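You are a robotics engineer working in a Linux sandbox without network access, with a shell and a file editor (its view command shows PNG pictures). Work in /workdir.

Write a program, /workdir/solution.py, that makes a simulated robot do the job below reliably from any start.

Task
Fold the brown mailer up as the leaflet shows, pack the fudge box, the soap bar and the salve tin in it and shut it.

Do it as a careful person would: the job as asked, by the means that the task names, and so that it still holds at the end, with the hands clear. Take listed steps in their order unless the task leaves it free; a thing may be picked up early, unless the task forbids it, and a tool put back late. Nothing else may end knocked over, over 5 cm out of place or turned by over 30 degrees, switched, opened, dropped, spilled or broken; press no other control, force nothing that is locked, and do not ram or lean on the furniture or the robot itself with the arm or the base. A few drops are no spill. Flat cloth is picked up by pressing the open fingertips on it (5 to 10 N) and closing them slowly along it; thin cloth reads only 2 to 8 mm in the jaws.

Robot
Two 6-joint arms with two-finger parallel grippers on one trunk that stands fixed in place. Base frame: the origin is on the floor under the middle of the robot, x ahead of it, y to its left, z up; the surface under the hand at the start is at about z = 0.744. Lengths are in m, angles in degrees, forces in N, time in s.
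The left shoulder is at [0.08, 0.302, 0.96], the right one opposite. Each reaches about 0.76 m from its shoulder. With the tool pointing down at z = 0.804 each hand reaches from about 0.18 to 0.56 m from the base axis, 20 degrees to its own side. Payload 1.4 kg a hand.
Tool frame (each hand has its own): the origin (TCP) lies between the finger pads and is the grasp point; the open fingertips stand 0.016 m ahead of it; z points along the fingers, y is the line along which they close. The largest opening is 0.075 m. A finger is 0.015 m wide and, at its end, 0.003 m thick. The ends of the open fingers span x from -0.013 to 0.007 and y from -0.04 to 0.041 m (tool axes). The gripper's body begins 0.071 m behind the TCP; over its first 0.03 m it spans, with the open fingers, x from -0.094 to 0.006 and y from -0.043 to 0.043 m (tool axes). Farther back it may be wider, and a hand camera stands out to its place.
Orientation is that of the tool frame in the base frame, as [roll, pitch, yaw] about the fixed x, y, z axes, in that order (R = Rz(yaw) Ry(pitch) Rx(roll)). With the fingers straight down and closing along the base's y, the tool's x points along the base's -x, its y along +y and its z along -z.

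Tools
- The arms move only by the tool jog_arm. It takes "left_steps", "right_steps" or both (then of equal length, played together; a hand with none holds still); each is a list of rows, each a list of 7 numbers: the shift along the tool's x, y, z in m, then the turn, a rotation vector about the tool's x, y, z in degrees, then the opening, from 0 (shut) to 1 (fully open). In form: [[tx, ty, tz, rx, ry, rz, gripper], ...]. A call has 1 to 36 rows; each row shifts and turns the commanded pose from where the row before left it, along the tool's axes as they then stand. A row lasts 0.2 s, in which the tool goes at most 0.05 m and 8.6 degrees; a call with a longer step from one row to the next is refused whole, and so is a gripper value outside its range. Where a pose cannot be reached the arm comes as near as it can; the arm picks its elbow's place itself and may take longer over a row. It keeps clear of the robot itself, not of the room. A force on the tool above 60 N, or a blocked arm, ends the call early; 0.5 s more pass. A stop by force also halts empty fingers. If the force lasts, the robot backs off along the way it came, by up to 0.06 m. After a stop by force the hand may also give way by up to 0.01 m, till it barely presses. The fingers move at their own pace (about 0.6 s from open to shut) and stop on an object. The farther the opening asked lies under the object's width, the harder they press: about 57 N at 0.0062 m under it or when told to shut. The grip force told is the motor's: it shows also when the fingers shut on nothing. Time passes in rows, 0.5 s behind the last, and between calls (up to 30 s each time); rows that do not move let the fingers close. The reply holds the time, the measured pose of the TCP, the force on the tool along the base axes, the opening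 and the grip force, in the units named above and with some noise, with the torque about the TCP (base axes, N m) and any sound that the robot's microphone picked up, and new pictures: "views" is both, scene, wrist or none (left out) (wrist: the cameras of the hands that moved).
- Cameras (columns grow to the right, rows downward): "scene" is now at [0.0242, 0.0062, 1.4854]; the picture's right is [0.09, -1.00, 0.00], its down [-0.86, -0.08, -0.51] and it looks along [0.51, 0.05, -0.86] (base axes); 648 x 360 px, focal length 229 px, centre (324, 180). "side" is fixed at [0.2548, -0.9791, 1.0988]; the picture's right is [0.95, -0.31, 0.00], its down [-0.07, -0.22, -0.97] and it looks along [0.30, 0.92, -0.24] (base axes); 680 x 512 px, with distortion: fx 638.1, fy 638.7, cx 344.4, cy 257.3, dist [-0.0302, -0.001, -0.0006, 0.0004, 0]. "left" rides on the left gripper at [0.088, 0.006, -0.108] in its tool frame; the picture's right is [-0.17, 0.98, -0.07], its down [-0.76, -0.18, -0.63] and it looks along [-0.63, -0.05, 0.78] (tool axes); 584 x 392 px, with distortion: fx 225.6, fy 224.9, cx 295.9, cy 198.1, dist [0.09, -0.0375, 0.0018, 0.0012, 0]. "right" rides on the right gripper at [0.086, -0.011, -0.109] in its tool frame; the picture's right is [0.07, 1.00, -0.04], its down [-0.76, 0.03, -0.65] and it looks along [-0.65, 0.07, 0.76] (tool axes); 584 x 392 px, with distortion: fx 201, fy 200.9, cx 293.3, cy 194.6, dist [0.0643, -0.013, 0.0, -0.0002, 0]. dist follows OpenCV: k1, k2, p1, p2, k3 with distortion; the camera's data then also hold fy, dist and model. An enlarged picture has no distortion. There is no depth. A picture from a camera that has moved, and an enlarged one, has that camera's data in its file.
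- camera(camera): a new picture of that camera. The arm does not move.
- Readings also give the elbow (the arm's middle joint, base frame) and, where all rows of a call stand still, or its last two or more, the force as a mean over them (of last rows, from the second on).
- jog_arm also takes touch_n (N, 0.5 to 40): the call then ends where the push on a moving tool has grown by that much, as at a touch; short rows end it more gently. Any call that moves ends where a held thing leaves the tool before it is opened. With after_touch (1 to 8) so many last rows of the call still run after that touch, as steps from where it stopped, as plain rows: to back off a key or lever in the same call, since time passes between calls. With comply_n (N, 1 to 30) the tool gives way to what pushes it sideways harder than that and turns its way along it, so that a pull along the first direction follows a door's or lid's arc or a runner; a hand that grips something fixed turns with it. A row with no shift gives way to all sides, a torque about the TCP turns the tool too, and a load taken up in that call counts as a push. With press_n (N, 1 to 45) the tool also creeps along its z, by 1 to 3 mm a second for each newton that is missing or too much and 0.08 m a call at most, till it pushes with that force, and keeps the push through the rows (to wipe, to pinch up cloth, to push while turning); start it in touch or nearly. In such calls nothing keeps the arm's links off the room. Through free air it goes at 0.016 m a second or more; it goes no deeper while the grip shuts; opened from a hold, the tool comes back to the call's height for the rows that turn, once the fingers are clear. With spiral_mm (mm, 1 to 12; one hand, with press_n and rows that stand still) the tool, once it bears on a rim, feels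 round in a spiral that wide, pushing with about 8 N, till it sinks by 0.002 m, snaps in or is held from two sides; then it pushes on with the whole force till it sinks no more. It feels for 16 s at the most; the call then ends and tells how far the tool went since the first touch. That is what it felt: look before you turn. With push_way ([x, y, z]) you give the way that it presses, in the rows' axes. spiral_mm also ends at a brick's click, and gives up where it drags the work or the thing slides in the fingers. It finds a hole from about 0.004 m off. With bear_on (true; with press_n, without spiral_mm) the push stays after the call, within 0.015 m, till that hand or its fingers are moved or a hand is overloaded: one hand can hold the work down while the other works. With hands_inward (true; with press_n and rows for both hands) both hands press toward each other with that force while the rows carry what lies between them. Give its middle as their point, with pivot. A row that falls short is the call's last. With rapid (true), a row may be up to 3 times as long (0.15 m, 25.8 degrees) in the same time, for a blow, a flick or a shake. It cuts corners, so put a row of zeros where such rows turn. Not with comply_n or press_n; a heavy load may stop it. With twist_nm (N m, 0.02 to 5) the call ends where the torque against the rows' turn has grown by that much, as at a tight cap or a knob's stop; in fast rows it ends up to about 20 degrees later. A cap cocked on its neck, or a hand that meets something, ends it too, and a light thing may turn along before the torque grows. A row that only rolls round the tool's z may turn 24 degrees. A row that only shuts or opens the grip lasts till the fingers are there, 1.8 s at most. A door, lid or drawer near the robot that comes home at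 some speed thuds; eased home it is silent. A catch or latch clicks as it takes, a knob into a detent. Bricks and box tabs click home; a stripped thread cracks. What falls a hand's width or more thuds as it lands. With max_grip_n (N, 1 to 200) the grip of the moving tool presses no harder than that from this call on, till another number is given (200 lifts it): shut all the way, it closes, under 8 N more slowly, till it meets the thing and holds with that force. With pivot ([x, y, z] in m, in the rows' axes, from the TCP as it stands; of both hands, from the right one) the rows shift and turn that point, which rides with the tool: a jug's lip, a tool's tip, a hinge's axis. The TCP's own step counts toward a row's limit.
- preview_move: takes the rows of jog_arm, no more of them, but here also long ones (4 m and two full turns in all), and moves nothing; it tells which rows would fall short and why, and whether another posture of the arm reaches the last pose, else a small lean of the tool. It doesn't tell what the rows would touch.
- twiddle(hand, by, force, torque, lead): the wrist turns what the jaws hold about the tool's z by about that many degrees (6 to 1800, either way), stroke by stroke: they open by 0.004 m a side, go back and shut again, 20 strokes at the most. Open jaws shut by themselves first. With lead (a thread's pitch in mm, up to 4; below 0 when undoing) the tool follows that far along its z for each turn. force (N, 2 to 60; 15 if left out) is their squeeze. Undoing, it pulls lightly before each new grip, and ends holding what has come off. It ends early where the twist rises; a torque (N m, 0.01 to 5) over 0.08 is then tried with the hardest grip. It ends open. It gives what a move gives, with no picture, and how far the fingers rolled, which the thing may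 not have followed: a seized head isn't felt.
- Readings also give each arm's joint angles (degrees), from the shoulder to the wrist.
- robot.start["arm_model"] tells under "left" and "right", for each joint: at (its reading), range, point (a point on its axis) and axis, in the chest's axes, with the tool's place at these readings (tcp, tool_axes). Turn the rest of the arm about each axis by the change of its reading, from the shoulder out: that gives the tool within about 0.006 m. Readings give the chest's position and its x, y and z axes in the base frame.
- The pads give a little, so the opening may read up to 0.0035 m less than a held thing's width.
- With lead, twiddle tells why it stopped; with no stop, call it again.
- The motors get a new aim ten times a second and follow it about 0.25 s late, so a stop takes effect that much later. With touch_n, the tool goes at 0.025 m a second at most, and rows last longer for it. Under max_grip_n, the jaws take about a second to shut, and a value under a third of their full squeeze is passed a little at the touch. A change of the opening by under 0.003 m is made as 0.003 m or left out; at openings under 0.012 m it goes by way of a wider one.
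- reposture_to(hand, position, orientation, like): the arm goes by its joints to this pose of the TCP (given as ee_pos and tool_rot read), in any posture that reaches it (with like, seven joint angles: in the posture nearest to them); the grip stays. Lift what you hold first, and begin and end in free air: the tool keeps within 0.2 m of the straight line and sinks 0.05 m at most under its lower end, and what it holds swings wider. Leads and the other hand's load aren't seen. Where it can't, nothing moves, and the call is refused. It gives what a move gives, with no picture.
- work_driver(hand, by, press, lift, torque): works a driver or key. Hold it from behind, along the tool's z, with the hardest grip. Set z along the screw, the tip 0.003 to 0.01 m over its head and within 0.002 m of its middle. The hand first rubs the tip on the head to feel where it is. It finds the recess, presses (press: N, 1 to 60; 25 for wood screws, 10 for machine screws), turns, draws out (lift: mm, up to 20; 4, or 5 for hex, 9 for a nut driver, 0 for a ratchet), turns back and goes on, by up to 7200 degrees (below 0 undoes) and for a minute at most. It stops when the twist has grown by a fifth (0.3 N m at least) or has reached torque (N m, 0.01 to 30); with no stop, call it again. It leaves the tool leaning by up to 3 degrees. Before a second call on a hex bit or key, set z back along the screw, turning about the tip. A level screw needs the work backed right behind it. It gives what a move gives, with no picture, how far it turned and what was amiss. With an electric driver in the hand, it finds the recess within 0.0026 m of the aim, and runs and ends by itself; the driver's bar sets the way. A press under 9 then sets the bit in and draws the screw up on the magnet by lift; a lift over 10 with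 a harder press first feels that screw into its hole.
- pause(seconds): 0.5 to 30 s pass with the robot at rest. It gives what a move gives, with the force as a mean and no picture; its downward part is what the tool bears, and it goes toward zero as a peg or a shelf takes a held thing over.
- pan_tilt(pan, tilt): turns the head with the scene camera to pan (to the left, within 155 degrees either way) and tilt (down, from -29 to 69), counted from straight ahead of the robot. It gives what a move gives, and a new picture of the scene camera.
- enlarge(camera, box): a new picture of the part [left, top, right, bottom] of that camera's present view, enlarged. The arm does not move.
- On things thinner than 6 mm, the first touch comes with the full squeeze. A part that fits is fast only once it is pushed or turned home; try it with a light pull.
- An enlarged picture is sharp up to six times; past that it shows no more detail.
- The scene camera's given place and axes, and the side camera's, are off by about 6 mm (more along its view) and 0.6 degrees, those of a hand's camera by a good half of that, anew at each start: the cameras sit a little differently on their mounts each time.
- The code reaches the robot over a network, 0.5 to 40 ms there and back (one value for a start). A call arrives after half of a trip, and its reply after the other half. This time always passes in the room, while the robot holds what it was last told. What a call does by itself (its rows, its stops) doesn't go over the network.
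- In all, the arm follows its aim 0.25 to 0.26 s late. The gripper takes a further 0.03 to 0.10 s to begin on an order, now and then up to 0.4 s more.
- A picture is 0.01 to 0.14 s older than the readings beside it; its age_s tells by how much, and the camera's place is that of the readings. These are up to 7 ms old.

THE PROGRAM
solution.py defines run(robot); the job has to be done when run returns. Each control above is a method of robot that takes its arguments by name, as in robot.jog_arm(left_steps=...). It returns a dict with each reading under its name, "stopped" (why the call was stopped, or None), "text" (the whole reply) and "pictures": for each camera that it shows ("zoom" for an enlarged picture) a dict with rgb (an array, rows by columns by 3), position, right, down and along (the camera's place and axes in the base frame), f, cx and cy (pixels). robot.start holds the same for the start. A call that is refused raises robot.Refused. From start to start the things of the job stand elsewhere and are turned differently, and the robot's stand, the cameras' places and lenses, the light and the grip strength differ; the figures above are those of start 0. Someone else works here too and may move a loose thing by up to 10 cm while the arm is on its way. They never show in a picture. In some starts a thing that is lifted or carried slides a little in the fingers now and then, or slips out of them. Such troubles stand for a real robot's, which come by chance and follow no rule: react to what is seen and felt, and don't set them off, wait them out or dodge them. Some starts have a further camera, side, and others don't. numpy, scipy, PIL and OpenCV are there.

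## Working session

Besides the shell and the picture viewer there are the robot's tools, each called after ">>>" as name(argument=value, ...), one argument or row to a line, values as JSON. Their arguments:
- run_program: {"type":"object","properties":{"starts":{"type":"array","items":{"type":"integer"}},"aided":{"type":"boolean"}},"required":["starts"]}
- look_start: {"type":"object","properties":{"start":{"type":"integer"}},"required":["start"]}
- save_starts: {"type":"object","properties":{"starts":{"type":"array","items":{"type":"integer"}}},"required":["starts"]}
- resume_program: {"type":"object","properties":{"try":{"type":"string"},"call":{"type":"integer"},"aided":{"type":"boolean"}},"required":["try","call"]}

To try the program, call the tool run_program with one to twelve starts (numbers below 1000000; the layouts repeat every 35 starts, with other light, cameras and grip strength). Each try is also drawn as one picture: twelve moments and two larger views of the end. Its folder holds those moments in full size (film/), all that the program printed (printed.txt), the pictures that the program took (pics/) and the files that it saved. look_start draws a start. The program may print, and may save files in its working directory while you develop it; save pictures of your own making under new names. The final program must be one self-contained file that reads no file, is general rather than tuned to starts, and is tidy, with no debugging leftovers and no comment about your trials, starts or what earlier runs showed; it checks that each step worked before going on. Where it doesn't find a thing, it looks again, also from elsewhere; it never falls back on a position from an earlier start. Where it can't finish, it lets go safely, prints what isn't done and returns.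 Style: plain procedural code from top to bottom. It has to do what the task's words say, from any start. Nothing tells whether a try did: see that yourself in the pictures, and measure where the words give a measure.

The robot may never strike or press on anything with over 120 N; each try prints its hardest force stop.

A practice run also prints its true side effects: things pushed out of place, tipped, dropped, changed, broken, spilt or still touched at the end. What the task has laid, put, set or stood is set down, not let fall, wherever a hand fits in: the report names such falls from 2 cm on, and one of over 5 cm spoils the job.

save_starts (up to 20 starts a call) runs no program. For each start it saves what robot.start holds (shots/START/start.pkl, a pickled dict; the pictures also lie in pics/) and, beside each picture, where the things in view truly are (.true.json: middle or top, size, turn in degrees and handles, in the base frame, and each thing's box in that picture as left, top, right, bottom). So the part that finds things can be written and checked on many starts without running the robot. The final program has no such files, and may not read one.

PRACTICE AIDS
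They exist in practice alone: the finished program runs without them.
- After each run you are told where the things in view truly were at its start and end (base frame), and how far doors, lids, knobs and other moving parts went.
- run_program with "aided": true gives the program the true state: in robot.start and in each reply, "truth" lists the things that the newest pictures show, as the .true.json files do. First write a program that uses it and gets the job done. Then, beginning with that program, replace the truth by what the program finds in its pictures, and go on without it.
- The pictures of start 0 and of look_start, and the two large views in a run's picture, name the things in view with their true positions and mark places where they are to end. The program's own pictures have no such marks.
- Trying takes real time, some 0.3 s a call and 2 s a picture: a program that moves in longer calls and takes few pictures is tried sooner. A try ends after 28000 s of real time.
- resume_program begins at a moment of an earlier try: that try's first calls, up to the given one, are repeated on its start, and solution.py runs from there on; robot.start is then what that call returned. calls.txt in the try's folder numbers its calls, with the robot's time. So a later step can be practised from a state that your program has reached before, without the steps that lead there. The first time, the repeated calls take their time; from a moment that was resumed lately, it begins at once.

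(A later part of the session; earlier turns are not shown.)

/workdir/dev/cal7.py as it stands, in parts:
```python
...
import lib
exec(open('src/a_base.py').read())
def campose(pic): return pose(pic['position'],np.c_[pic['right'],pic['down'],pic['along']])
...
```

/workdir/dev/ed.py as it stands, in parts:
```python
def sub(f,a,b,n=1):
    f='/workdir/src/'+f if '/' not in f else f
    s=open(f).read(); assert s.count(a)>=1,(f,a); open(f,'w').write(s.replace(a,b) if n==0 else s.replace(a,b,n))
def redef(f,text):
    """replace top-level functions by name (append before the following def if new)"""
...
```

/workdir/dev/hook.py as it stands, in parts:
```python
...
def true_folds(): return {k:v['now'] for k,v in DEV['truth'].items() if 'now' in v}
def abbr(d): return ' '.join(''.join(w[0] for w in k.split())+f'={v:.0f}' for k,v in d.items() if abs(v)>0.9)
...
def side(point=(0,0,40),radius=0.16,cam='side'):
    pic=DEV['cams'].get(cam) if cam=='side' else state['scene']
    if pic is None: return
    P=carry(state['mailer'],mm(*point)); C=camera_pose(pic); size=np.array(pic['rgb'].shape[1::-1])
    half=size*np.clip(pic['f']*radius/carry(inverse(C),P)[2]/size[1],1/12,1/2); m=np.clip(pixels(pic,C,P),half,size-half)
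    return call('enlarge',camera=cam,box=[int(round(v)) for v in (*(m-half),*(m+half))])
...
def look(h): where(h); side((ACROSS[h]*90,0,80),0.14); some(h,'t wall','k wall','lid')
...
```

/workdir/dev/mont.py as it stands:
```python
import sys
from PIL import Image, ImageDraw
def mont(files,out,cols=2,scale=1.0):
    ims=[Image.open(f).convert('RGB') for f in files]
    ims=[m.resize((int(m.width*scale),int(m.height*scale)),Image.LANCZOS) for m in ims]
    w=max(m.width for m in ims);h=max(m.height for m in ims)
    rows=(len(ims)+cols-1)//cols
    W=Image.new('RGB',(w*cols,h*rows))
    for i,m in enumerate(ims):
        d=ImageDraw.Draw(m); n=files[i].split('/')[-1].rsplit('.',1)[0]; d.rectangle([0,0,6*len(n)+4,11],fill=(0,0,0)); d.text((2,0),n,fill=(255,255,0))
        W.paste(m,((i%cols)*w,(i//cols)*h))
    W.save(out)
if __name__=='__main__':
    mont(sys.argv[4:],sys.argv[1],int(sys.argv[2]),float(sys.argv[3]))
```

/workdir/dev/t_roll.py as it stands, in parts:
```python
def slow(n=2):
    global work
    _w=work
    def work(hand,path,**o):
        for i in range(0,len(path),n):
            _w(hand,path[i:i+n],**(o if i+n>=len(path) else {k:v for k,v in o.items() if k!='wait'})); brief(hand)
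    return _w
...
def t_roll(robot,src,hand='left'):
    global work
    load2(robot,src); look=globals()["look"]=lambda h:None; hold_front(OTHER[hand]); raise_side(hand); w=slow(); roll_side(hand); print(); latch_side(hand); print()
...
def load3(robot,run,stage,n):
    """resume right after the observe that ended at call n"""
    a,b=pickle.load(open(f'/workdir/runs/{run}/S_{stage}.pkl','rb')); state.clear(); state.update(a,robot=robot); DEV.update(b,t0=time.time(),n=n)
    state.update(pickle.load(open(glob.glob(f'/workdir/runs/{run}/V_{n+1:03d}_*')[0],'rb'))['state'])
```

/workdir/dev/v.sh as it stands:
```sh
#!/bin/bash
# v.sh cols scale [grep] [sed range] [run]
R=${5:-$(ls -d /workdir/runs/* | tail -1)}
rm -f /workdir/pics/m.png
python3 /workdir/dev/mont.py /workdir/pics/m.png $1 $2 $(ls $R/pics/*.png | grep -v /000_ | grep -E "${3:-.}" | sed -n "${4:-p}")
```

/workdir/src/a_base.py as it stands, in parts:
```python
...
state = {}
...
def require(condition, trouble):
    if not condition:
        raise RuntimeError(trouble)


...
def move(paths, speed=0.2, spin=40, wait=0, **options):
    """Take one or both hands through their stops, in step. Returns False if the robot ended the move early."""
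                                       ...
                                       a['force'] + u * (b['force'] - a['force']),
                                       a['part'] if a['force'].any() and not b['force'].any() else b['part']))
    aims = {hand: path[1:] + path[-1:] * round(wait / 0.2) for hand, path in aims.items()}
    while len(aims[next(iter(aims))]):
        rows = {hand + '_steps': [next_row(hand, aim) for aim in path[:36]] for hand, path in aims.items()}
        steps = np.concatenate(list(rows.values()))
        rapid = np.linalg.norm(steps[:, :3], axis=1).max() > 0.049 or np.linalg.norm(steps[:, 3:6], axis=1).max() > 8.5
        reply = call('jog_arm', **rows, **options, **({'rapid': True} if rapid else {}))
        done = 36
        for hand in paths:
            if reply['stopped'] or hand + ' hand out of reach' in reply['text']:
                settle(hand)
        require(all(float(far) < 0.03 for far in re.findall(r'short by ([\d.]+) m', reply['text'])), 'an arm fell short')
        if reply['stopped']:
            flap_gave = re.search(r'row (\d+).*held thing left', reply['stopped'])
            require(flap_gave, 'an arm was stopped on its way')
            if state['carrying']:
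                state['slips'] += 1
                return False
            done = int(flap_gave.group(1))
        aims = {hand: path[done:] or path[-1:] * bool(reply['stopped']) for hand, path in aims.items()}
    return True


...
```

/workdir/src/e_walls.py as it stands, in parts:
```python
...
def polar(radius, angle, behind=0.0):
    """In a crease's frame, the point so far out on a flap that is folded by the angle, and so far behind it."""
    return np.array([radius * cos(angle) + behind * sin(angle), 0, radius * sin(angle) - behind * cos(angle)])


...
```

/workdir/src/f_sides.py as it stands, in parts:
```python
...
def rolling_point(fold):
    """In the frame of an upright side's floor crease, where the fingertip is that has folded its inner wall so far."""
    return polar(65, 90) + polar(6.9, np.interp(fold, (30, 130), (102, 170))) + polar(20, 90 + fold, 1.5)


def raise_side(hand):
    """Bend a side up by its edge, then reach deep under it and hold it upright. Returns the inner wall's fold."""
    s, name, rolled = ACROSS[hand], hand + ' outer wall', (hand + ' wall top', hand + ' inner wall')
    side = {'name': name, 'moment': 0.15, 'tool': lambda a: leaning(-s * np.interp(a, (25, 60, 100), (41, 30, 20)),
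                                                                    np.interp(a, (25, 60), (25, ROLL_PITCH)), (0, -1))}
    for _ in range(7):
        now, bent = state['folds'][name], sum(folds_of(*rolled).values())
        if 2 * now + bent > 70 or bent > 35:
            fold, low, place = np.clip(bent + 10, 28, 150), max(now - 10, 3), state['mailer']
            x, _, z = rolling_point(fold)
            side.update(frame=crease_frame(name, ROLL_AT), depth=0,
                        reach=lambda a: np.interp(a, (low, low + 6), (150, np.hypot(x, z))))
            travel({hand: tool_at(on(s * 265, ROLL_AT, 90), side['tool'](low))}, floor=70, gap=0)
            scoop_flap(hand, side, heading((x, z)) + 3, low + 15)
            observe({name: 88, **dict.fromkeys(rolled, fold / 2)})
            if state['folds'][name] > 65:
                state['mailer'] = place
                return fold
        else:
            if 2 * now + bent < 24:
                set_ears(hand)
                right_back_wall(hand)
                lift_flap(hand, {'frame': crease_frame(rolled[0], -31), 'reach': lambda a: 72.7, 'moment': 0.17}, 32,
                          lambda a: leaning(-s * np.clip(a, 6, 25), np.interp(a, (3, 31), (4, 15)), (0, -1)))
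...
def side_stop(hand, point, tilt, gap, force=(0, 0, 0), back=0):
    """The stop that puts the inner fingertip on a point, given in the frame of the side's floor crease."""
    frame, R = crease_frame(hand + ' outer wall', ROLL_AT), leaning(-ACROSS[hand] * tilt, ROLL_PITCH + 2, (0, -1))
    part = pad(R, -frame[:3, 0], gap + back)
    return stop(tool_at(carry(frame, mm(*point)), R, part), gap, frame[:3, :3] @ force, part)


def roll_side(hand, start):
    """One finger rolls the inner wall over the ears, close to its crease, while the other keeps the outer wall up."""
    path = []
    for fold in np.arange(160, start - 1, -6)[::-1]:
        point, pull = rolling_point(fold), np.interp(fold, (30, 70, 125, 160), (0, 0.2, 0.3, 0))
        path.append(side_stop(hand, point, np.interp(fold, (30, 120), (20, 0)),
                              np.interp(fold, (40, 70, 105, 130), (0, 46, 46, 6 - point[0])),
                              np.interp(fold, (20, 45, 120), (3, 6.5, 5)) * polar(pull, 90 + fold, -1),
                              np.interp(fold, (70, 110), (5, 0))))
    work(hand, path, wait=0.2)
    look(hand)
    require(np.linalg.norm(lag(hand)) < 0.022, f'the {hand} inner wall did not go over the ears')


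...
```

```bash
cd /workdir && cat > solution.py <<'E'
exec(open('/workdir/dev/hook.py').read()); exec(open('/workdir/dev/t_roll.py').read())
def run(robot):
    global brief
    load3(robot,'149_start128','ears',317)
    print(abbr(state['folds']))
    _b=brief
    def brief(h):
        _b(h); f=true_folds(); print(*[f"{f[k]:.0f}" for k in ('front wall','back wall','left front ear','left back ear','lid','left wing')]); side((-90,0,80),0.1)
    slow(2)
    try: roll_side('left',28)
    except Exception as e: print(e)
E
grep -n "def crease_frame" -A3 src/e_walls.py | head -3; sed -n 1,60p src/b_model.py
```

```text
18:def crease_frame(name, along):
19-    """A frame on a crease of the floor: x points along the flat flap, away from the floor, and z up."""
20-    panel = PANELS[name]


# ---------------------------------------------------------------- the mailer

CARD = 0.003
ACROSS = {'left': -1.0, 'right': 1.0}
ALONG = {'front': -1.0, 'back': 1.0}


def cut_panels():
    """The die-cut: for each panel its parent, a point of its crease, the way it points and its outline."""
    def both(half):
        return half + [(-x, y) for x, y in half[::-1]]

    panels = {
        'floor': (None, (0, 0), Y, both([(98.3, -59), (98.3, 59)])),
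        'front wall': ('floor', (0, -59), -Y, both([(95.3, -123.6), (95.3, -59)])),
        'back wall': ('floor', (0, 59), Y, both([(95.3, 59), (95.3, 124)])),
        'lid': ('back wall', (0, 124), Y, both([(87.3, 124), (87.3, 238.6)])),
        'tuck': ('lid', (0, 238.6), Y, both([(82.5, 238.6), (82.5, 277.6), (79.6, 286.4), (72.2, 293.8), (63.4, 296.7)])),
    }
    for side, s in ACROSS.items():
        ear = [(95.3, 62.3), (146, 62.3), (150, 66.3), (150, 106), (125, 119.5), (95.3, 121.7)]
        for name, parent, crease, outline in (
                ('front ear', 'front wall', 95.3, [(x, -y) for x, y in ear[::-1]]),
                ('back ear', 'back wall', 95.3, ear),
                ('outer wall', 'floor', 98.3, [(98.3, -60.3), (163.3, -60.3), (163.3, 60.3), (98.3, 60.3)]),
                ('wall top', side + ' outer wall', 163.3, [(163.3, -56), (170.2, -56), (170.2, 56), (163.3, 56)]),
                ('inner wall', side + ' wall top', 170.2, [(170.2, -55.7), (233, -53), (233, 53), (170.2, 55.7)]),
                ('front tab', side + ' inner wall', 233, [(233, -41.5), (236, -41.5), (236, -20.5), (233, -20.5)]),
                ('back tab', side + ' inner wall', 233, [(233, 20.5), (236, 20.5), (236, 41.5), (233, 41.5)]),
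                ('wing', 'lid', 87.3, [(87.3, 126.5), (95, 128), (105, 132), (115, 139), (125, 149), (135, 162),
                                       (143, 175), (143, 211.5), (87.3, 231.3)])):
            panels[side + ' ' + name] = (parent, (s * crease, 0), s * X, [(s * x, y) for x, y in outline][::int(s)])
    return {name: {'parent': parent, 'crease': mm(*crease, 1.5), 'axis': np.cross(way, Z),
                   'outline': mm(*[(x, y, 1.5) for x, y in outline])}
            for name, (parent, crease, way, outline) in panels.items()}


PANELS = cut_panels()


def within(name, points, margin=0.0):
    """Which points of the flat blank's plane lie in a panel."""
    corners = PANELS[name]['outline']
    outward = unit(np.cross(np.roll(corners, -1, 0) - corners, Z))
    return (points @ outward.T - (corners * outward).sum(1) < margin).all(-1)


def cut_edges():
    """Points along the cut edges of the flat blank, their outward directions and their panels."""
    points, outward, owners = [], [], []
    for name, panel in PANELS.items():
        for a, b in zip(panel['outline'], np.roll(panel['outline'], -1, 0)):
            count = int(np.linalg.norm(b - a) / 0.005)
            points += [a + (b - a) * (i + 0.5) / count for i in range(count)]
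            outward += [unit(np.cross(b - a, Z))] * count
            owners += [name] * count
    points, outward, owners = np.array(points), np.array(outward), np.array(owners)
    crease = np.any([within(name, points + 0.001 * outward) for name in PANELS], 0)
```

>>> resume_program(
  try="149_start128",
  call=318,
  aided=true,
)

```text
start 128: the program ran to its end; ended at 464 s after 50 calls; force stops 0; side effects: farm box front is still touched; farm box left inner is still touched; picture: runs/150_start128/film.png
truly, at the start (base frame, m): brown mailer middle [0.354, -0.068, 0.742], turned -50.0 degrees; fudge box middle [0.342, 0.247, 0.751], turned 0.0 degrees; brown mailer inside top [0.357, -0.065, 0.743], turned -50.0 degrees; soap bar middle [0.491, 0.288, 0.75], turned -92.0 degrees; salve tin middle [0.345, -0.321, 0.749], turned -9.0 degrees; brown mailer front wall middle [0.285, -0.127, 0.742], turned to 0.0 degrees (shut 90.0, open 0.0); brown mailer left front ear middle [0.207, -0.034, 0.742], turned to -0.0 degrees (shut 90.0, open 0.0); brown mailer left outer wall middle [0.269, 0.032, 0.742], turned to -0.0 degrees (shut 90.0, open 0.0); brown mailer left wall top middle [0.246, 0.059, 0.742], turned to -0.0 degrees (shut 90.0, open 0.0); brown mailer left inner wall middle [0.223, 0.086, 0.742], turned to -0.0 degrees (shut 90.0, open 0.0); brown mailer right front ear middle [0.364, -0.218, 0.742], turned to -0.0 degrees (shut 90.0, open 0.0); brown mailer back wall middle [0.424, -0.008, 0.742], turned to -0.0 degrees (shut 90.0, open 0.0); brown mailer left back ear middle [0.344, 0.083, 0.742], turned to 0.0 degrees (shut 90.0, open 0.0); brown mailer right outer wall middle [0.439, -0.167, 0.742], turned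 to -0.0 degrees (shut 90.0, open 0.0); brown mailer right wall top middle [0.462, -0.195, 0.742], turned to 0.0 degrees (shut 90.0, open 0.0); brown mailer right back ear middle [0.501, -0.101, 0.742], turned to 0.0 degrees (shut 90.0, open 0.0)
truly, at the end (base frame, m): brown mailer middle [0.411, 0.006, 0.742], turned -92.0 degrees; fudge box middle [0.284, 0.398, 0.751], turned 60.0 degrees; brown mailer inside top [0.415, 0.006, 0.743], turned -92.0 degrees; soap bar middle [0.402, 0.441, 0.75], turned -72.0 degrees; salve tin middle [0.345, -0.321, 0.749], turned -9.0 degrees; brown mailer left inner wall middle [0.413, 0.095, 0.806], turned to 41.8 degrees (shut 90.0, open 0.0); brown mailer right front ear middle [0.375, -0.086, 0.773], turned to 92.7 degrees (shut 90.0, open 0.0); brown mailer left wall top middle [0.414, 0.129, 0.803], turned to 71.9 degrees (shut 90.0, open 0.0); brown mailer left back ear middle [0.446, 0.099, 0.773], turned to 93.9 degrees (shut 90.0, open 0.0); brown mailer left outer wall middle [0.414, 0.118, 0.771], turned to 65.1 degrees (shut 90.0, open 0.0); brown mailer left lid wing middle [0.479, 0.116, 0.865], turned to 0.2 degrees (shut 90.0, open 0.0); brown mailer left front ear middle [0.38, 0.099, 0.773], turned to 96.0 degrees (shut 90.0, open 0.0); brown mailer front wall middle [0.351, 0.008, 0.774], turned to 89.3 degrees (shut 90.0, open 0.0); brown mailer right back ear middle [0.441, -0.09, 0.773], turned to 88.0 degrees (shut 90.0, open 0.0); brown mailer right outer wall middle [0.407, -0.125, 0.742], turned to 0.0 degrees (shut 90.0, open 0.0); brown mailer lid middle [0.476, 0.005, 0.864], turned to -4.4 degrees (shut 90.0, open 0.0)
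truly, parts that move: brown mailer front wall turns from 90 (shut) to 0 (open) degrees: 0 at the start, 0 to 160.7 on the way, 89.3 at the end; brown mailer left front ear turns from 90 (shut) to 0 (open) degrees: -0 at the start, -76.3 to 158.6 on the way, 96 at the end; brown mailer left outer wall turns from 90 (shut) to 0 (open) degrees: -0 at the start, -0 to 90.4 on the way, 65.1 at the end; brown mailer left wall top turns from 90 (shut) to 0 (open) degrees: -0 at the start, -0 to 102.2 on the way, 71.9 at the end; brown mailer left inner wall turns from 90 (shut) to 0 (open) degrees: -0 at the start, -0 to 44.1 on the way, 41.8 at the end; brown mailer right front ear turns from 90 (shut) to 0 (open) degrees: -0 at the start, -76.3 to 160.1 on the way, 92.7 at the end; brown mailer back wall turns from 90 (shut) to 0 (open) degrees: -0 at the start, -0 to 161.8 on the way, 89.1 at the end; brown mailer left back ear turns from 90 (shut) to 0 (open) degrees: 0 at the start, -76 to 156.9 on the way, 93.9 at the end
fw=90 bw=89 l=-3 t=22 lfe=91 lbe=92 low=90 lwt=14 liw=14 lw=2 rfe=95 rbe=89 rwt=-2 riw=-2 rw=2
320 -12,88 lag 1,-1 g0 90 31 11 | 89 82 92 91 -4 0
324 -24,82 lag 9,2 g10 90 55 12 | 89 82 92 91 -4 0
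328 -37,87 lag 19,-6 g27 90 60 9 | 89 82 92 91 -4 0
332 -44,88 lag 24,-12 g46 84 75 6 | 89 82 92 91 -4 0
336 -29,75 lag 6,-4 g46 64 102 4 | 89 82 91 87 -4 0
340 -28,73 lag 4,-6 g46 63 95 13 | 89 82 92 89 -4 0
344 -28,71 lag 3,-9 g46 64 84 28 | 89 82 94 91 -4 0
348 -26,69 lag 2,-13 g39 65 72 41 | 89 82 96 93 -4 0
352 -24,69 lag 3,-17 g29 65 70 44 | 89 82 97 95 -4 0
356 -23,69 lag 5,-20 g26 66 70 44 | 89 82 97 95 -4 0
360 -20,69 lag 6,-22 g24 65 71 43 | 89 82 97 95 -4 0
364 -18,69 lag 6,-23 g21 65 72 42 | 89 82 96 94 -4 0
367 -18,69 lag 6,-23 g21 65 72 42 | the left inner wall did not go over the ears
```

```bash
cd /workdir && dev/v.sh 4 0.55 zoom 1,8p
```

```text
(no output)
```

View /workdir/pics/m.png

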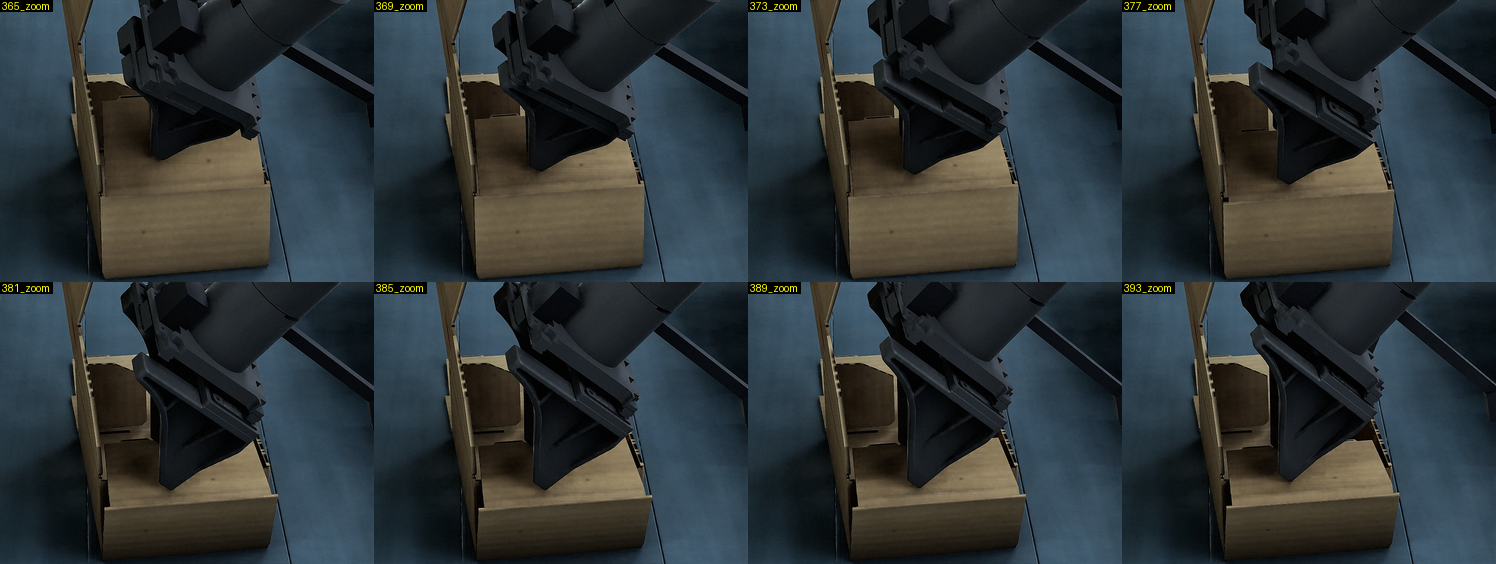

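```bash
cd /workdir && cat dev/ed.py && python3 - <<'E'
exec(open('dev/ed.py').read())
redef('f_sides.py','''def roll_side(hand, start):
    """One finger rolls the inner wall over the ears, close to its crease, while the other keeps the outer wall up."""
    def at(fold, tilt, gap):
        push = polar(np.interp(fold, (30, 70, 125, 160), (0, 0.2, 0.3, 0)), 90 + fold, -1)
        return side_stop(hand, rolling_point(fold), tilt, gap, np.interp(fold - start, (0, 20), (3, 5)) * push,
                         np.interp(fold, (70, 110), (5, 0)))

    work(hand, [at(start, np.interp(start, (30, 75), (14, -8)), gap) for gap in range(0, 65, 16)]
         + [at(fold, np.interp(fold, (110, 150), (22, 0)), np.interp(fold, (85, 122), (64, 8 - rolling_point(fold)[0])))
            for fold in np.arange(160, start, -6)[::-1]], wait=0.2)
    look(hand)
    require(np.linalg.norm(lag(hand)) < 0.022, f'the {hand} inner wall did not go over the ears')
''')
sub('f_sides.py',"np.clip(bent + 10, 28, 150)","np.clip(bent + 10, 28, 80)")
sub('f_sides.py',"if state['folds'][name] > 65:","if state['folds'][name] > 52:")
sub('a_base.py','''        done = 36
''','')
sub('a_base.py','''            done = int(flap_gave.group(1))
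        aims = {hand: path[done:] or path[-1:] * bool(reply['stopped']) for hand, path in aims.items()}
''','''            return move({hand: path[int(flap_gave.group(1)) - 1:] for hand, path in aims.items()}, speed, spin, **options)
        aims = {hand: path[36:] for hand, path in aims.items()}
''')
E
cat > solution.py <<'E'
exec(open('/workdir/dev/hook.py').read()); exec(open('/workdir/dev/t_roll.py').read())
def run(robot):
    run,n,start={451:('149_start128',317,28),509:('149_start119',372,28),493:('149_start128',347,72),552:('149_start119',402,80)}[min((451,509,493,552),key=lambda t:abs(t-robot.start['t']))]
    load3(robot,run,'ears',n)
    slow(3)
    try: roll_side('left',start)
    except Exception as e: print(e)
E
ls runs/149_start128/V_34* runs/149_start119/V_40*; sed -n '346,350p' runs/149_start128/calls.txt;  sed -n '401,406p' runs/149_start119/calls.txt
```

```text
def sub(f,a,b,n=1):
    f='/workdir/src/'+f if '/' not in f else f
    s=open(f).read(); assert s.count(a)>=1,(f,a); open(f,'w').write(s.replace(a,b) if n==0 else s.replace(a,b,n))
def redef(f,text):
    """replace top-level functions by name (append before the following def if new)"""
    import re
    f='/workdir/src/'+f; s=open(f).read(); parts=re.split(r'\n\n\n(?=def )',text.strip('\n')); pending=''
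    for p in parts:
        name=re.match(r'def (\w+)',p).group(1); m=re.search(r'^def '+name+r'\(.*?(?=\n\n\n|\n\Z)',s,re.S|re.M)
        if m: s=s[:m.start()]+pending+p+s[m.end():]; pending=''
        else: pending+=p+'\n\n\n'
    if pending: s+='\n\n'+pending.rstrip('\n')+'\n'
    open(f,'w').write(s)
def drop(f,name):
    import re
    f='/workdir/src/'+f; s=open(f).read(); m=re.search(r'\n\n^def '+name+r'\(.*?\n(?=\n\n|\Z)',s,re.S|re.M); open(f,'w').write(s[:m.start()]+s[m.end():])
runs/149_start119/V_403_raise_side.pkl
runs/149_start128/V_340_slide.pkl
runs/149_start128/V_348_raise_side.pkl
346 492.3 s camera
347 492.4 s enlarge
348 493.0 s camera
349 497.4 s jog_arm
350 498.1 s reposture_to
401 551.6 s camera
402 551.6 s enlarge
403 552.3 s camera
404 555.8 s jog_arm
405 555.9 s camera
406 555.9 s camera
```

>>> resume_program(
  try="149_start128",
  call=318,
  aided=true,
)

```text
start 128: the program ran to its end; ended at 463 s after 29 calls; force stops 0; side effects: farm box front is still touched; farm box left inner is still touched; picture: runs/151_start128/film.png
truly, at the start (base frame, m): brown mailer middle [0.354, -0.068, 0.742], turned -50.0 degrees; fudge box middle [0.342, 0.247, 0.751], turned 0.0 degrees; brown mailer inside top [0.357, -0.065, 0.743], turned -50.0 degrees; soap bar middle [0.491, 0.288, 0.75], turned -92.0 degrees; salve tin middle [0.345, -0.321, 0.749], turned -9.0 degrees; brown mailer front wall middle [0.285, -0.127, 0.742], turned to 0.0 degrees (shut 90.0, open 0.0); brown mailer left front ear middle [0.207, -0.034, 0.742], turned to -0.0 degrees (shut 90.0, open 0.0); brown mailer left outer wall middle [0.269, 0.032, 0.742], turned to -0.0 degrees (shut 90.0, open 0.0); brown mailer left wall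 top middle [0.246, 0.059, 0.742], turned to -0.0 degrees (shut 90.0, open 0.0); brown mailer left inner wall middle [0.223, 0.086, 0.742], turned to -0.0 degrees (shut 90.0, open 0.0); brown mailer right front ear middle [0.364, -0.218, 0.742], turned to -0.0 degrees (shut 90.0, open 0.0); brown mailer back wall middle [0.424, -0.008, 0.742], turned to -0.0 degrees (shut 90.0, open 0.0); brown mailer left back ear middle [0.344, 0.083, 0.742], turned to 0.0 degrees (shut 90.0, open 0.0); brown mailer right outer wall middle [0.439, -0.167, 0.742], turned to -0.0 degrees (shut 90.0, open 0.0); brown mailer right wall top middle [0.462, -0.195, 0.742], turned to 0.0 degrees (shut 90.0, open 0.0); brown mailer right back ear middle [0.501, -0.101, 0.742], turned to 0.0 degrees (shut 90.0, open 0.0)
truly, at the end (base frame, m): brown mailer middle [0.41, 0.007, 0.742], turned -91.0 degrees; fudge box middle [0.284, 0.398, 0.751], turned 60.0 degrees; brown mailer inside top [0.414, 0.007, 0.743], turned -91.0 degrees; soap bar middle [0.402, 0.441, 0.75], turned -72.0 degrees; salve tin middle [0.345, -0.321, 0.749], turned -9.0 degrees; brown mailer left wall top middle [0.413, 0.102, 0.806], turned to 97.9 degrees (shut 90.0, open 0.0); brown mailer left outer wall middle [0.413, 0.105, 0.774], turned to 89.1 degrees (shut 90.0, open 0.0); brown mailer left inner wall middle [0.412, 0.088, 0.776], turned to 63.5 degrees (shut 90.0, open 0.0); brown mailer right front ear middle [0.375, -0.086, 0.773], turned to 92.7 degrees (shut 90.0, open 0.0); brown mailer left front ear middle [0.38, 0.103, 0.773], turned to 89.5 degrees (shut 90.0, open 0.0); brown mailer front wall middle [0.351, 0.008, 0.774], turned to 89.3 degrees (shut 90.0, open 0.0); brown mailer left lid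 wing middle [0.479, 0.116, 0.865], turned to 0.2 degrees (shut 90.0, open 0.0); brown mailer right back ear middle [0.441, -0.09, 0.773], turned to 88.0 degrees (shut 90.0, open 0.0); brown mailer right outer wall middle [0.407, -0.124, 0.742], turned to 0.0 degrees (shut 90.0, open 0.0); brown mailer back wall middle [0.47, 0.005, 0.774], turned to 89.1 degrees (shut 90.0, open 0.0); brown mailer right wall top middle [0.406, -0.16, 0.742], turned to 0.5 degrees (shut 90.0, open 0.0)
truly, parts that move: brown mailer front wall turns from 90 (shut) to 0 (open) degrees: 0 at the start, 0 to 89.4 on the way, 89.3 at the end; brown mailer left front ear turns from 90 (shut) to 0 (open) degrees: -0 at the start, -0 to 91.8 on the way, 89.5 at the end; brown mailer left outer wall turns from 90 (shut) to 0 (open) degrees: -0 at the start, -0 to 90.4 on the way, 89.1 at the end; brown mailer left wall top turns from 90 (shut) to 0 (open) degrees: -0 at the start, -0 to 98.4 on the way, 97.9 at the end; brown mailer left inner wall turns from 90 (shut) to 0 (open) degrees: -0 at the start, -0 to 63.5 on the way, 63.5 at the end; brown mailer right front ear turns from 90 (shut) to 0 (open) degrees: -0 at the start, -0 to 92.7 on the way, 92.7 at the end; brown mailer back wall turns from 90 (shut) to 0 (open) degrees: -0 at the start, -0 to 89.1 on the way, 89.1 at the end; brown mailer left back ear turns from 90 (shut) to 0 (open) degrees: 0 at the start, 0 to 90.8 on the way, 89.5 at the end
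320 -15,94 lag 7,-4 g32 90 31 11 | 323 -19,95 lag 9,-7 g64 90 35 11 | 326 -26,86 lag 10,-4 g64 90 50 12 | 329 -29,77 lag 9,-2 g64 90 66 12 | 332 -27,61 lag 4,7 g61 90 95 10 | 335 -25,55 lag 0,7 g47 89 98 21 | 338 -21,47 lag -2,7 g32 89 98 40 | 341 -13,43 lag -6,7 g30 89 98 60 | 344 -11,42 lag -1,4 g23 89 98 64 | 346 -11,42 lag -1,4 g23 89 98 64 |
```

>>> resume_program(
  try="149_start119",
  call=373,
  aided=true,
)

```text
start 119: the program ran to its end; ended at 521 s after 29 calls; force stops 0; side effects: farm box front is still touched; farm box left inner is still touched; picture: runs/152_start119/film.png
truly, at the start (base frame, m): brown mailer middle [0.372, 0.01, 0.747], turned -43.0 degrees; fudge box middle [0.382, 0.267, 0.756], turned -124.0 degrees; brown mailer inside top [0.374, 0.013, 0.748], turned -43.0 degrees; soap bar middle [0.338, 0.542, 0.755], turned 157.0 degrees; salve tin middle [0.351, -0.258, 0.755], turned -55.0 degrees; brown mailer front wall middle [0.309, -0.056, 0.747], turned to 0.0 degrees (shut 90.0, open 0.0); brown mailer left front ear middle [0.222, 0.027, 0.747], turned to -0.0 degrees (shut 90.0, open 0.0); brown mailer left back ear middle [0.345, 0.159, 0.747], turned to 0.0 degrees (shut 90.0, open 0.0); brown mailer left lid wing middle [0.415, 0.219, 0.747], turned to 0.0 degrees (shut 90.0, open 0.0); brown mailer left inner wall middle [0.224, 0.148, 0.747], turned to 0.0 degrees (shut 90.0, open 0.0); brown mailer left wall top middle [0.25, 0.124, 0.747], turned to -0.0 degrees (shut 90.0, open 0.0); brown mailer right front ear middle [0.399, -0.138, 0.747], turned to -0.0 degrees (shut 90.0, open 0.0); brown mailer left outer wall middle [0.276, 0.1, 0.747], turned to -0.0 degrees (shut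 90.0, open 0.0); brown mailer right outer wall middle [0.468, -0.079, 0.747], turned to -0.0 degrees (shut 90.0, open 0.0); brown mailer back wall middle [0.434, 0.077, 0.747], turned to -0.0 degrees (shut 90.0, open 0.0); brown mailer right wall top middle [0.494, -0.103, 0.747], turned to 0.0 degrees (shut 90.0, open 0.0)
truly, at the end (base frame, m): brown mailer middle [0.41, -0.015, 0.747], turned -91.0 degrees; fudge box middle [0.364, 0.392, 0.756], turned -124.0 degrees; brown mailer inside top [0.414, -0.015, 0.748], turned -91.0 degrees; soap bar middle [0.338, 0.542, 0.755], turned 157.0 degrees; salve tin middle [0.316, -0.339, 0.755], turned -55.0 degrees; brown mailer left wall top middle [0.411, 0.081, 0.813], turned to 78.8 degrees (shut 90.0, open 0.0); brown mailer left outer wall middle [0.411, 0.084, 0.78], turned to 89.1 degrees (shut 90.0, open 0.0); brown mailer left inner wall middle [0.411, 0.071, 0.782], turned to 90.4 degrees (shut 90.0, open 0.0); brown mailer left back ear middle [0.445, 0.08, 0.779], turned to 89.5 degrees (shut 90.0, open 0.0); brown mailer right front ear middle [0.376, -0.109, 0.778], turned to 90.8 degrees (shut 90.0, open 0.0); brown mailer left front ear middle [0.378, 0.08, 0.778], turned to 89.5 degrees (shut 90.0, open 0.0); brown mailer front wall middle [0.351, -0.014, 0.779], turned to 89.4 degrees (shut 90.0, open 0.0); brown mailer left lid wing middle [0.477, 0.095, 0.87], turned to 0.2 degrees (shut 90.0, open 0.0); brown mailer right back ear middle [0.443, -0.111, 0.779], turned to 87.6 degrees (shut 90.0, open 0.0); brown mailer right outer wall middle [0.409, -0.146, 0.747], turned to 0.0 degrees (shut 90.0, open 0.0); brown mailer back wall middle [0.471, -0.016, 0.78], turned to 87.7 degrees (shut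 90.0, open 0.0)
truly, parts that move: brown mailer front wall turns from 90 (shut) to 0 (open) degrees: 0 at the start, 0 to 159.6 on the way, 89.4 at the end; brown mailer left front ear turns from 90 (shut) to 0 (open) degrees: -0 at the start, -73.1 to 152.2 on the way, 89.5 at the end; brown mailer left back ear turns from 90 (shut) to 0 (open) degrees: 0 at the start, -72.8 to 152.4 on the way, 89.5 at the end; brown mailer left lid wing turns from 90 (shut) to 0 (open) degrees: 0 at the start, 0 to 0.2 on the way, 0.2 at the end; brown mailer left inner wall turns from 90 (shut) to 0 (open) degrees: 0 at the start, 0 to 90.4 on the way, 90.4 at the end; brown mailer left wall top turns from 90 (shut) to 0 (open) degrees: -0 at the start, -0 to 84.1 on the way, 78.8 at the end; brown mailer right front ear turns from 90 (shut) to 0 (open) degrees: -0 at the start, -73.1 to 157.1 on the way, 90.8 at the end; brown mailer left outer wall turns from 90 (shut) to 0 (open) degrees: -0 at the start, -0 to 90.4 on the way, 89.1 at the end
375 -17,99 lag 9,-10 g32 90 19 20 | 378 -16,96 lag 6,-9 g64 90 20 20 | 381 -23,90 lag 7,-8 g64 90 30 25 | 384 -27,84 lag 7,-8 g64 90 43 25 | 387 -27,72 lag 3,-3 g62 87 69 25 | 390 -21,63 lag -3,-2 g47 83 84 28 | 393 -20,60 lag -2,-6 g32 84 77 44 | 396 -15,50 lag -3,-1 g30 88 76 74 | 399 -9,46 lag -3,0 g23 89 79 90 | 401 -9,46 lag -3,0 g23 89 79 90 |
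```

>>> resume_program(
  try="149_start128",
  call=348,
  aided=true,
)

```text
start 128: the program ran to its end; ended at 507 s after 26 calls; force stops 0; side effects: farm box front is still touched; farm box left roll is still touched; farm box left inner is still touched; picture: runs/153_start128/film.png
truly, at the start (base frame, m): brown mailer middle [0.354, -0.068, 0.742], turned -50.0 degrees; fudge box middle [0.342, 0.247, 0.751], turned 0.0 degrees; brown mailer inside top [0.357, -0.065, 0.743], turned -50.0 degrees; soap bar middle [0.491, 0.288, 0.75], turned -92.0 degrees; salve tin middle [0.345, -0.321, 0.749], turned -9.0 degrees; brown mailer front wall middle [0.285, -0.127, 0.742], turned to 0.0 degrees (shut 90.0, open 0.0); brown mailer left front ear middle [0.207, -0.034, 0.742], turned to -0.0 degrees (shut 90.0, open 0.0); brown mailer left outer wall middle [0.269, 0.032, 0.742], turned to -0.0 degrees (shut 90.0, open 0.0); brown mailer left wall top middle [0.246, 0.059, 0.742], turned to -0.0 degrees (shut 90.0, open 0.0); brown mailer left inner wall middle [0.223, 0.086, 0.742], turned to -0.0 degrees (shut 90.0, open 0.0); brown mailer right front ear middle [0.364, -0.218, 0.742], turned to -0.0 degrees (shut 90.0, open 0.0); brown mailer back wall middle [0.424, -0.008, 0.742], turned to -0.0 degrees (shut 90.0, open 0.0); brown mailer left back ear middle [0.344, 0.083, 0.742], turned to 0.0 degrees (shut 90.0, open 0.0); brown mailer right outer wall middle [0.439, -0.167, 0.742], turned to -0.0 degrees (shut 90.0, open 0.0); brown mailer right wall top middle [0.462, -0.195, 0.742], turned to 0.0 degrees (shut 90.0, open 0.0); brown mailer right back ear middle [0.501, -0.101, 0.742], turned to 0.0 degrees (shut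 90.0, open 0.0)
truly, at the end (base frame, m): brown mailer middle [0.414, 0.001, 0.742], turned -93.0 degrees; fudge box middle [0.284, 0.398, 0.751], turned 60.0 degrees; brown mailer inside top [0.418, 0.001, 0.743], turned -93.0 degrees; soap bar middle [0.402, 0.441, 0.75], turned -72.0 degrees; salve tin middle [0.345, -0.321, 0.749], turned -9.0 degrees; brown mailer left wall top middle [0.421, 0.114, 0.808], turned to 27.4 degrees (shut 90.0, open 0.0); brown mailer left inner wall middle [0.419, 0.083, 0.803], turned to 92.2 degrees (shut 90.0, open 0.0); brown mailer right front ear middle [0.375, -0.093, 0.773], turned to 88.6 degrees (shut 90.0, open 0.0); brown mailer left back ear middle [0.452, 0.093, 0.773], turned to 90.3 degrees (shut 90.0, open 0.0); brown mailer left outer wall middle [0.42, 0.107, 0.773], turned to 75.6 degrees (shut 90.0, open 0.0); brown mailer left lid wing middle [0.483, 0.108, 0.865], turned to 0.2 degrees (shut 90.0, open 0.0); brown mailer front wall middle [0.355, 0.004, 0.774], turned to 89.4 degrees (shut 90.0, open 0.0); brown mailer left front ear middle [0.387, 0.097, 0.773], turned to 91.6 degrees (shut 90.0, open 0.0); brown mailer right back ear middle [0.441, -0.097, 0.773], turned to 88.0 degrees (shut 90.0, open 0.0); brown mailer right outer wall middle [0.406, -0.13, 0.742], turned to 0.2 degrees (shut 90.0, open 0.0); brown mailer lid middle [0.477, -0.003, 0.864], turned to -4.4 degrees (shut 90.0, open 0.0)
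truly, parts that move: brown mailer front wall turns from 90 (shut) to 0 (open) degrees: 0 at the start, 0 to 89.8 on the way, 89.4 at the end; brown mailer left front ear turns from 90 (shut) to 0 (open) degrees: -0 at the start, -0 to 101.2 on the way, 91.6 at the end; brown mailer left outer wall turns from 90 (shut) to 0 (open) degrees: -0 at the start, -0 to 90.4 on the way, 75.6 at the end; brown mailer left wall top turns from 90 (shut) to 0 (open) degrees: -0 at the start, -3.5 to 76.9 on the way, 27.4 at the end; brown mailer left inner wall turns from 90 (shut) to 0 (open) degrees: -0 at the start, -0 to 121 on the way, 92.2 at the end; brown mailer right front ear turns from 90 (shut) to 0 (open) degrees: -0 at the start, -0 to 92.7 on the way, 88.6 at the end; brown mailer back wall turns from 90 (shut) to 0 (open) degrees: -0 at the start, -0 to 90.4 on the way, 90.4 at the end; brown mailer left back ear turns from 90 (shut) to 0 (open) degrees: 0 at the start, 0 to 98.7 on the way, 90.3 at the end
350 -28,73 lag 7,4 g32 79 70 32 | 353 -24,67 lag 2,7 g64 71 76 36 | 356 -26,65 lag 2,2 g57 72 70 43 | 357 NOTE ['stopped in row 3 (left hand): the held thing left the tool; the commanded pose is now the measured one'] stopped in row 3 (left hand): the held thing left the tool; the commanded pose is now the measured one
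362 -22,64 lag -3,-5 g42 72 37 81 | 365 -20,64 lag -2,-12 g34 77 -4 121 | 368 -12,68 lag -4,-20 g27 77 22 97 | 371 -8,69 lag -5,-22 g24 76 27 92 | 373 -8,69 lag -5,-22 g24 76 27 92 | the left inner wall did not go over the ears
```

```bash
cd /workdir && python3 - <<'E'
exec(open('dev/ed.py').read())
redef('f_sides.py','''def roll_side(hand, start):
    """One finger rolls the inner wall over the ears, close to its crease, while the other keeps the outer wall up."""
    def at(fold, tilt, gap, newtons):
        push = newtons * polar(np.interp(fold, (30, 70, 125, 160), (0, 0.2, 0.3, 0)), 90 + fold, -1)
        return side_stop(hand, rolling_point(fold), tilt, gap, push, np.interp(fold, (70, 110), (5, 0)))

    if start < 50:
        path = [at(start, 12, gap, 3) for gap in range(0, 65, 16)]
    else:   # a wall that has been rolled before is limp, and the outer finger has to stand it up first
        path = [at(start, -8, gap, 0) for gap in range(0, 65, 16)] + [at(start, 28, gap, 0) for gap in range(64, 27, -6)]
    work(hand, path + [at(fold, np.interp(fold, (110, 150), (22, 0)),
                          np.interp(fold, (85, 120), (max(path[-1]['gap'], 34), 8 - rolling_point(fold)[0])),
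                          min(3 + (fold - start) / 10, 5)) for fold in np.arange(160, start, -6)[::-1]], wait=0.2)
    look(hand)
    require(np.linalg.norm(lag(hand)) < 0.02, f'the {hand} inner wall did not go over the ears')
''')
E
cat src/d_lay.py | sed -n 1,175p
```

```text
# ---------------------------------------------------------------- laying the blank square before the robot

def on(x, y, z):
    """A place on the mailer, in mm, as a point in the room."""
    return carry(state['mailer'], mm(x, y, z))


def raised(T, height):
    return pose(mm(0, 0, height)) @ T


def aside(hand, T):
    """A tool pose, moved out to the hand's own side of the work and turned as the arm turns."""
    tip, foot = carry(T, TIP), (0.06, 0.3 * SIDE[hand], 0)
    out = np.array([np.clip(tip[0], 0.35, 0.42), SIDE[hand] * max(0.28, SIDE[hand] * tip[1]), tip[2]])
    return tool_at(out, turn(Z, heading(out - foot) - heading(tip - foot)) @ T[:3, :3])


def travel(targets, floor=110, gap=None):
    """Take hands to their poses. They turn beside the work, so many mm over the table, and come in from there."""
    paths = {}
    for hand, T in targets.items():
        start = aside(hand, state[hand]['aim']['pose'])
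        paths[hand] = [stop(start)] + swing(hand, aside(hand, T), state['table'] + floor / 1000, gap, start) + [stop(T)]
    move(paths, spin=80)


def stand_by(*hands):
    """Hands wait beside the work, out of the scene camera's view of it."""
    move({hand: [stop(aside(hand, state[hand]['aim']['pose']))] for hand in hands})


def lift_off(*hands):
    """Hands stop pressing, where they have got to, and rise."""
    move({hand: [stop(tool_pose(hand)), stop(raised(tool_pose(hand), 95))] for hand in hands}, speed=0.12)


def can_go(hand, T, margin=6):
    """Whether the arm gets to a tool pose, and the hand keeps off the leaflet there, which leans back."""
    corners = carry(T, HAND_CORNERS)
    corners[:, 0] -= 0.3 * (corners[:, 2] - state['table'])
    return look_up('room', corners).min() > 0.012 and leeway(hand, T) > margin


def in_reach(hand, T):
    """Whether the robot lets the open hand come down to a tool pose, and to one a little nearer to its body."""
    arm, near = dict(state[hand]), pose(-0.008 * X) @ T
    rows = [next_row(hand, aim) for aim in swing(hand, raised(near, 55), state['table'] + 0.055, 75) + [stop(near, 75)]]
    state[hand] = arm
    return 'fall short' not in call('preview_move', **{hand + '_steps': rows})['text']


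def grip_pose(place, pitch, roll=0):
    """The tool pose that grips an item across its width, the fingers pitched toward its x."""
    R = place[:3, :3] @ turn(X, roll) @ axes((sin(pitch), 0, -cos(pitch)), x=-X)
    return tool_at(carry(place, mm(0, 0, -5)), R, TIP - mm(0, 0, 8))


def choose_grip(name, place, pitches):
    """The best hand, turn of the item's pose, pitch and roll for gripping it there; None if it is out of reach."""
    others = [item_corners(other, item['pose'], item['size']) for other, item in state['goods'].items() if other != name]
    turns = range(0, 360, 20) if name == 'salve tin' else (0, 180, 12, -12, 168, 192)
    hand, options = 'left' if place[1, 3] > 0 else 'right', []
    for yaw, pitch, roll in [(yaw, pitch, roll) for yaw in turns for pitch in pitches for roll in (0, 10, -10)]:
        T = grip_pose(place @ pose(axes=turn(Z, yaw)), pitch, roll)
        if can_go(hand, T, 5) and can_go(hand, raised(T, 60), 5):
            fingers = carry(T, mm(*[(x, y, z) for y in (-42, 42) for x, z in ((4, -5), (-3, 16), (-25, 0))]))
            crowded = sum(cv2.pointPolygonTest(cv2.convexHull(np.float32(corners[:, :2])), tuple(point[:2]), True) > -0.004
                          for corners in others for point in fingers)
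            askew = (roll != 0) + (name != 'salve tin' and yaw % 180 != 0)
            options.append((20 * crowded + 25 * askew + abs(pitch - 15) / 4 - min(leeway(hand, T), 30), yaw, pitch, roll))
    for _, yaw, pitch, roll in sorted(options)[:60]:
        if in_reach(hand, grip_pose(place @ pose(axes=turn(Z, yaw)), pitch, roll)):
            return hand, yaw, pitch, roll
    return None


def fly(hand, T, gap=None, **options):
    """Take a hand over the table to a pose beside the mailer."""
    return move({hand: swing(hand, T, state['table'] + 0.055, gap)}, speed=0.25, spin=70, **options)


def pick_up(name, pitches):
    """Grip an item and raise it. Returns the hand, the item's pose and the grip's; None if that didn't work."""
    for _ in range(4):
        place = state['goods'][name]['pose']
        choice = choose_grip(name, place, pitches)
        if choice is None:
            return None
        hand, yaw, pitch, roll = choice
        place = place @ pose(axes=turn(Z, yaw))
        fly(hand, raised(grip_pose(place, pitch, roll), 55), 75, wait=0.4)
        item = see_item(name, *hand_camera(hand), distance_to(place[:, 3]) < 0.15)
        if item is None:
            return None
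        state['goods'][name] = item
        turned = wrap(2 * heading(place[:3, :3].T @ item['pose'][:3, 0])) / 2 * (name != 'salve tin')
        if np.linalg.norm(offset(place, item['pose'])[0]) < 0.02 and abs(turned) < 12:
            break
    else:
        return None
    place = pose(item['pose'][:3, 3], turn(Z, turned + wrap(2 * yaw) / 2 * (name != 'salve tin')) @ place[:3, :3])
    grip = grip_pose(place, pitch, roll)
    move({hand: [stop(raised(grip, 40), min(75, 1000 * item['size'][1] + 22)), stop(raised(grip, 8)), stop(grip)]}, speed=0.1)
    width = 1
    while opening(hand) < width - 0.001:
        width = opening(hand)
        move({hand: [stop(grip, 0)]}, wait=0.6, max_grip_n=GOODS[name]['grip'] * (1 + min(state['slips'], 2) / 3))
    state['carrying'] = (hand, grip) if abs(width - item['size'][1]) < 0.008 else None
    if state['carrying'] and move({hand: [stop(raised(grip, 10)), stop(raised(grip, 40))]}, speed=0.08):
        if abs(opening(hand) - width) < 0.003:
            item['size'] = item['size'] * (width + GOODS[name]['give']) / item['size'][1]
            return hand, place, grip
    open_and_rise(hand, 75)
    return None


def open_and_rise(hand, gap, height=60):
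    state['carrying'] = None
    T = state[hand]['aim']['pose']
    move({hand: [stop(T, gap)] * 4 + [stop(raised(T, 10)), stop(raised(T, height))]}, speed=0.12, max_grip_n=200)


def set_down(hand, T, height=60, slack=16):
    """Lower what the hand carries till it stands, and let go. False if it slipped out before."""
    held = move({hand: [stop(raised(T, up)) for up in (14, 8, 4, 1, -2)]}, speed=0.1)
    open_and_rise(hand, 1000 * opening(hand) + slack, height)
    return held


HUB = np.array([0.396, 0.036])     # where the middle of the blank lies while it is turned
ANY_PITCH, PACKING_PITCH = (-30, -15, 0, 15, 32, 45), (35,)


def elbow_room(points):
    """How far the middle of an item lies from where it would be in the way of the folding."""
    busy = ((HUB, 0.33), (carry(wall_place(), mm(10, 325, 0)), 0.115), (carry(box_place(), mm(262, -8, 0)), 0.07))
    return np.min([np.linalg.norm(points[..., :2] - middle[:2], axis=-1) - radius for middle, radius in busy], 0)


def free_places(name, side):
    """Poses on the table, near ones first, where an item is out of the way and easy to take again."""
    grid = table_grid(CELL) + TALL * Z
    needs = [state['inside'] - 0.075, state['room'] - 0.06, side * grid[..., 1] - 0.1]
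    needs += [distance_to(item['pose'][:, 3]) - 0.115 for other, item in state['goods'].items() if other != name]
    wishes = [2 * elbow_room(grid), elbow_room(grid) - 0.04, state['room'] - 0.12, distance_to(on(0, 60, 0)) - 0.32,
              grid[..., 0] - 0.3, 0.56 - grid[..., 0]]
    cost = distance_to(state['goods'][name]['pose'][:, 3]) - 200 * np.minimum(needs, 0).sum(0) - 8 * np.minimum(wishes, 0).sum(0)
    spots = grid[::3, ::3].reshape(-1, 3)[cost[::3, ::3].argsort(None)[:12]]
    return [pose(spot, turn(Z, yaw)) for spot in spots for yaw in (0, 20, -20, 40, -40, 60, -60, 90, -90)]


def put_aside(name):
    """Move an item to where it is out of the way and can be gripped as the packing needs."""
    taken = pick_up(name, ANY_PITCH)
    if taken is not None:
        hand, place, grip = taken
        for spot in free_places(name, SIDE[hand]) + [pose(place[:3, 3])]:
            goal = spot @ pose(axes=place[:3, :3])
            T = goal @ inverse(place) @ grip
            if can_go(hand, T) and can_go(hand, raised(T, 60)) and any(
                    can_go(hand, grip_pose(goal @ pose(axes=turn(Z, yaw)), PACKING_PITCH[0]), 15) for yaw in (0, 180)):
                break
        if fly(hand, raised(T, 40)):
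            set_down(hand, T)
        else:
            open_and_rise(hand, 75)
    find_item(name)


def clear_table():
    """Find the goods, and move those aside that lie where the mailer is folded."""
    for name in GOODS:
```

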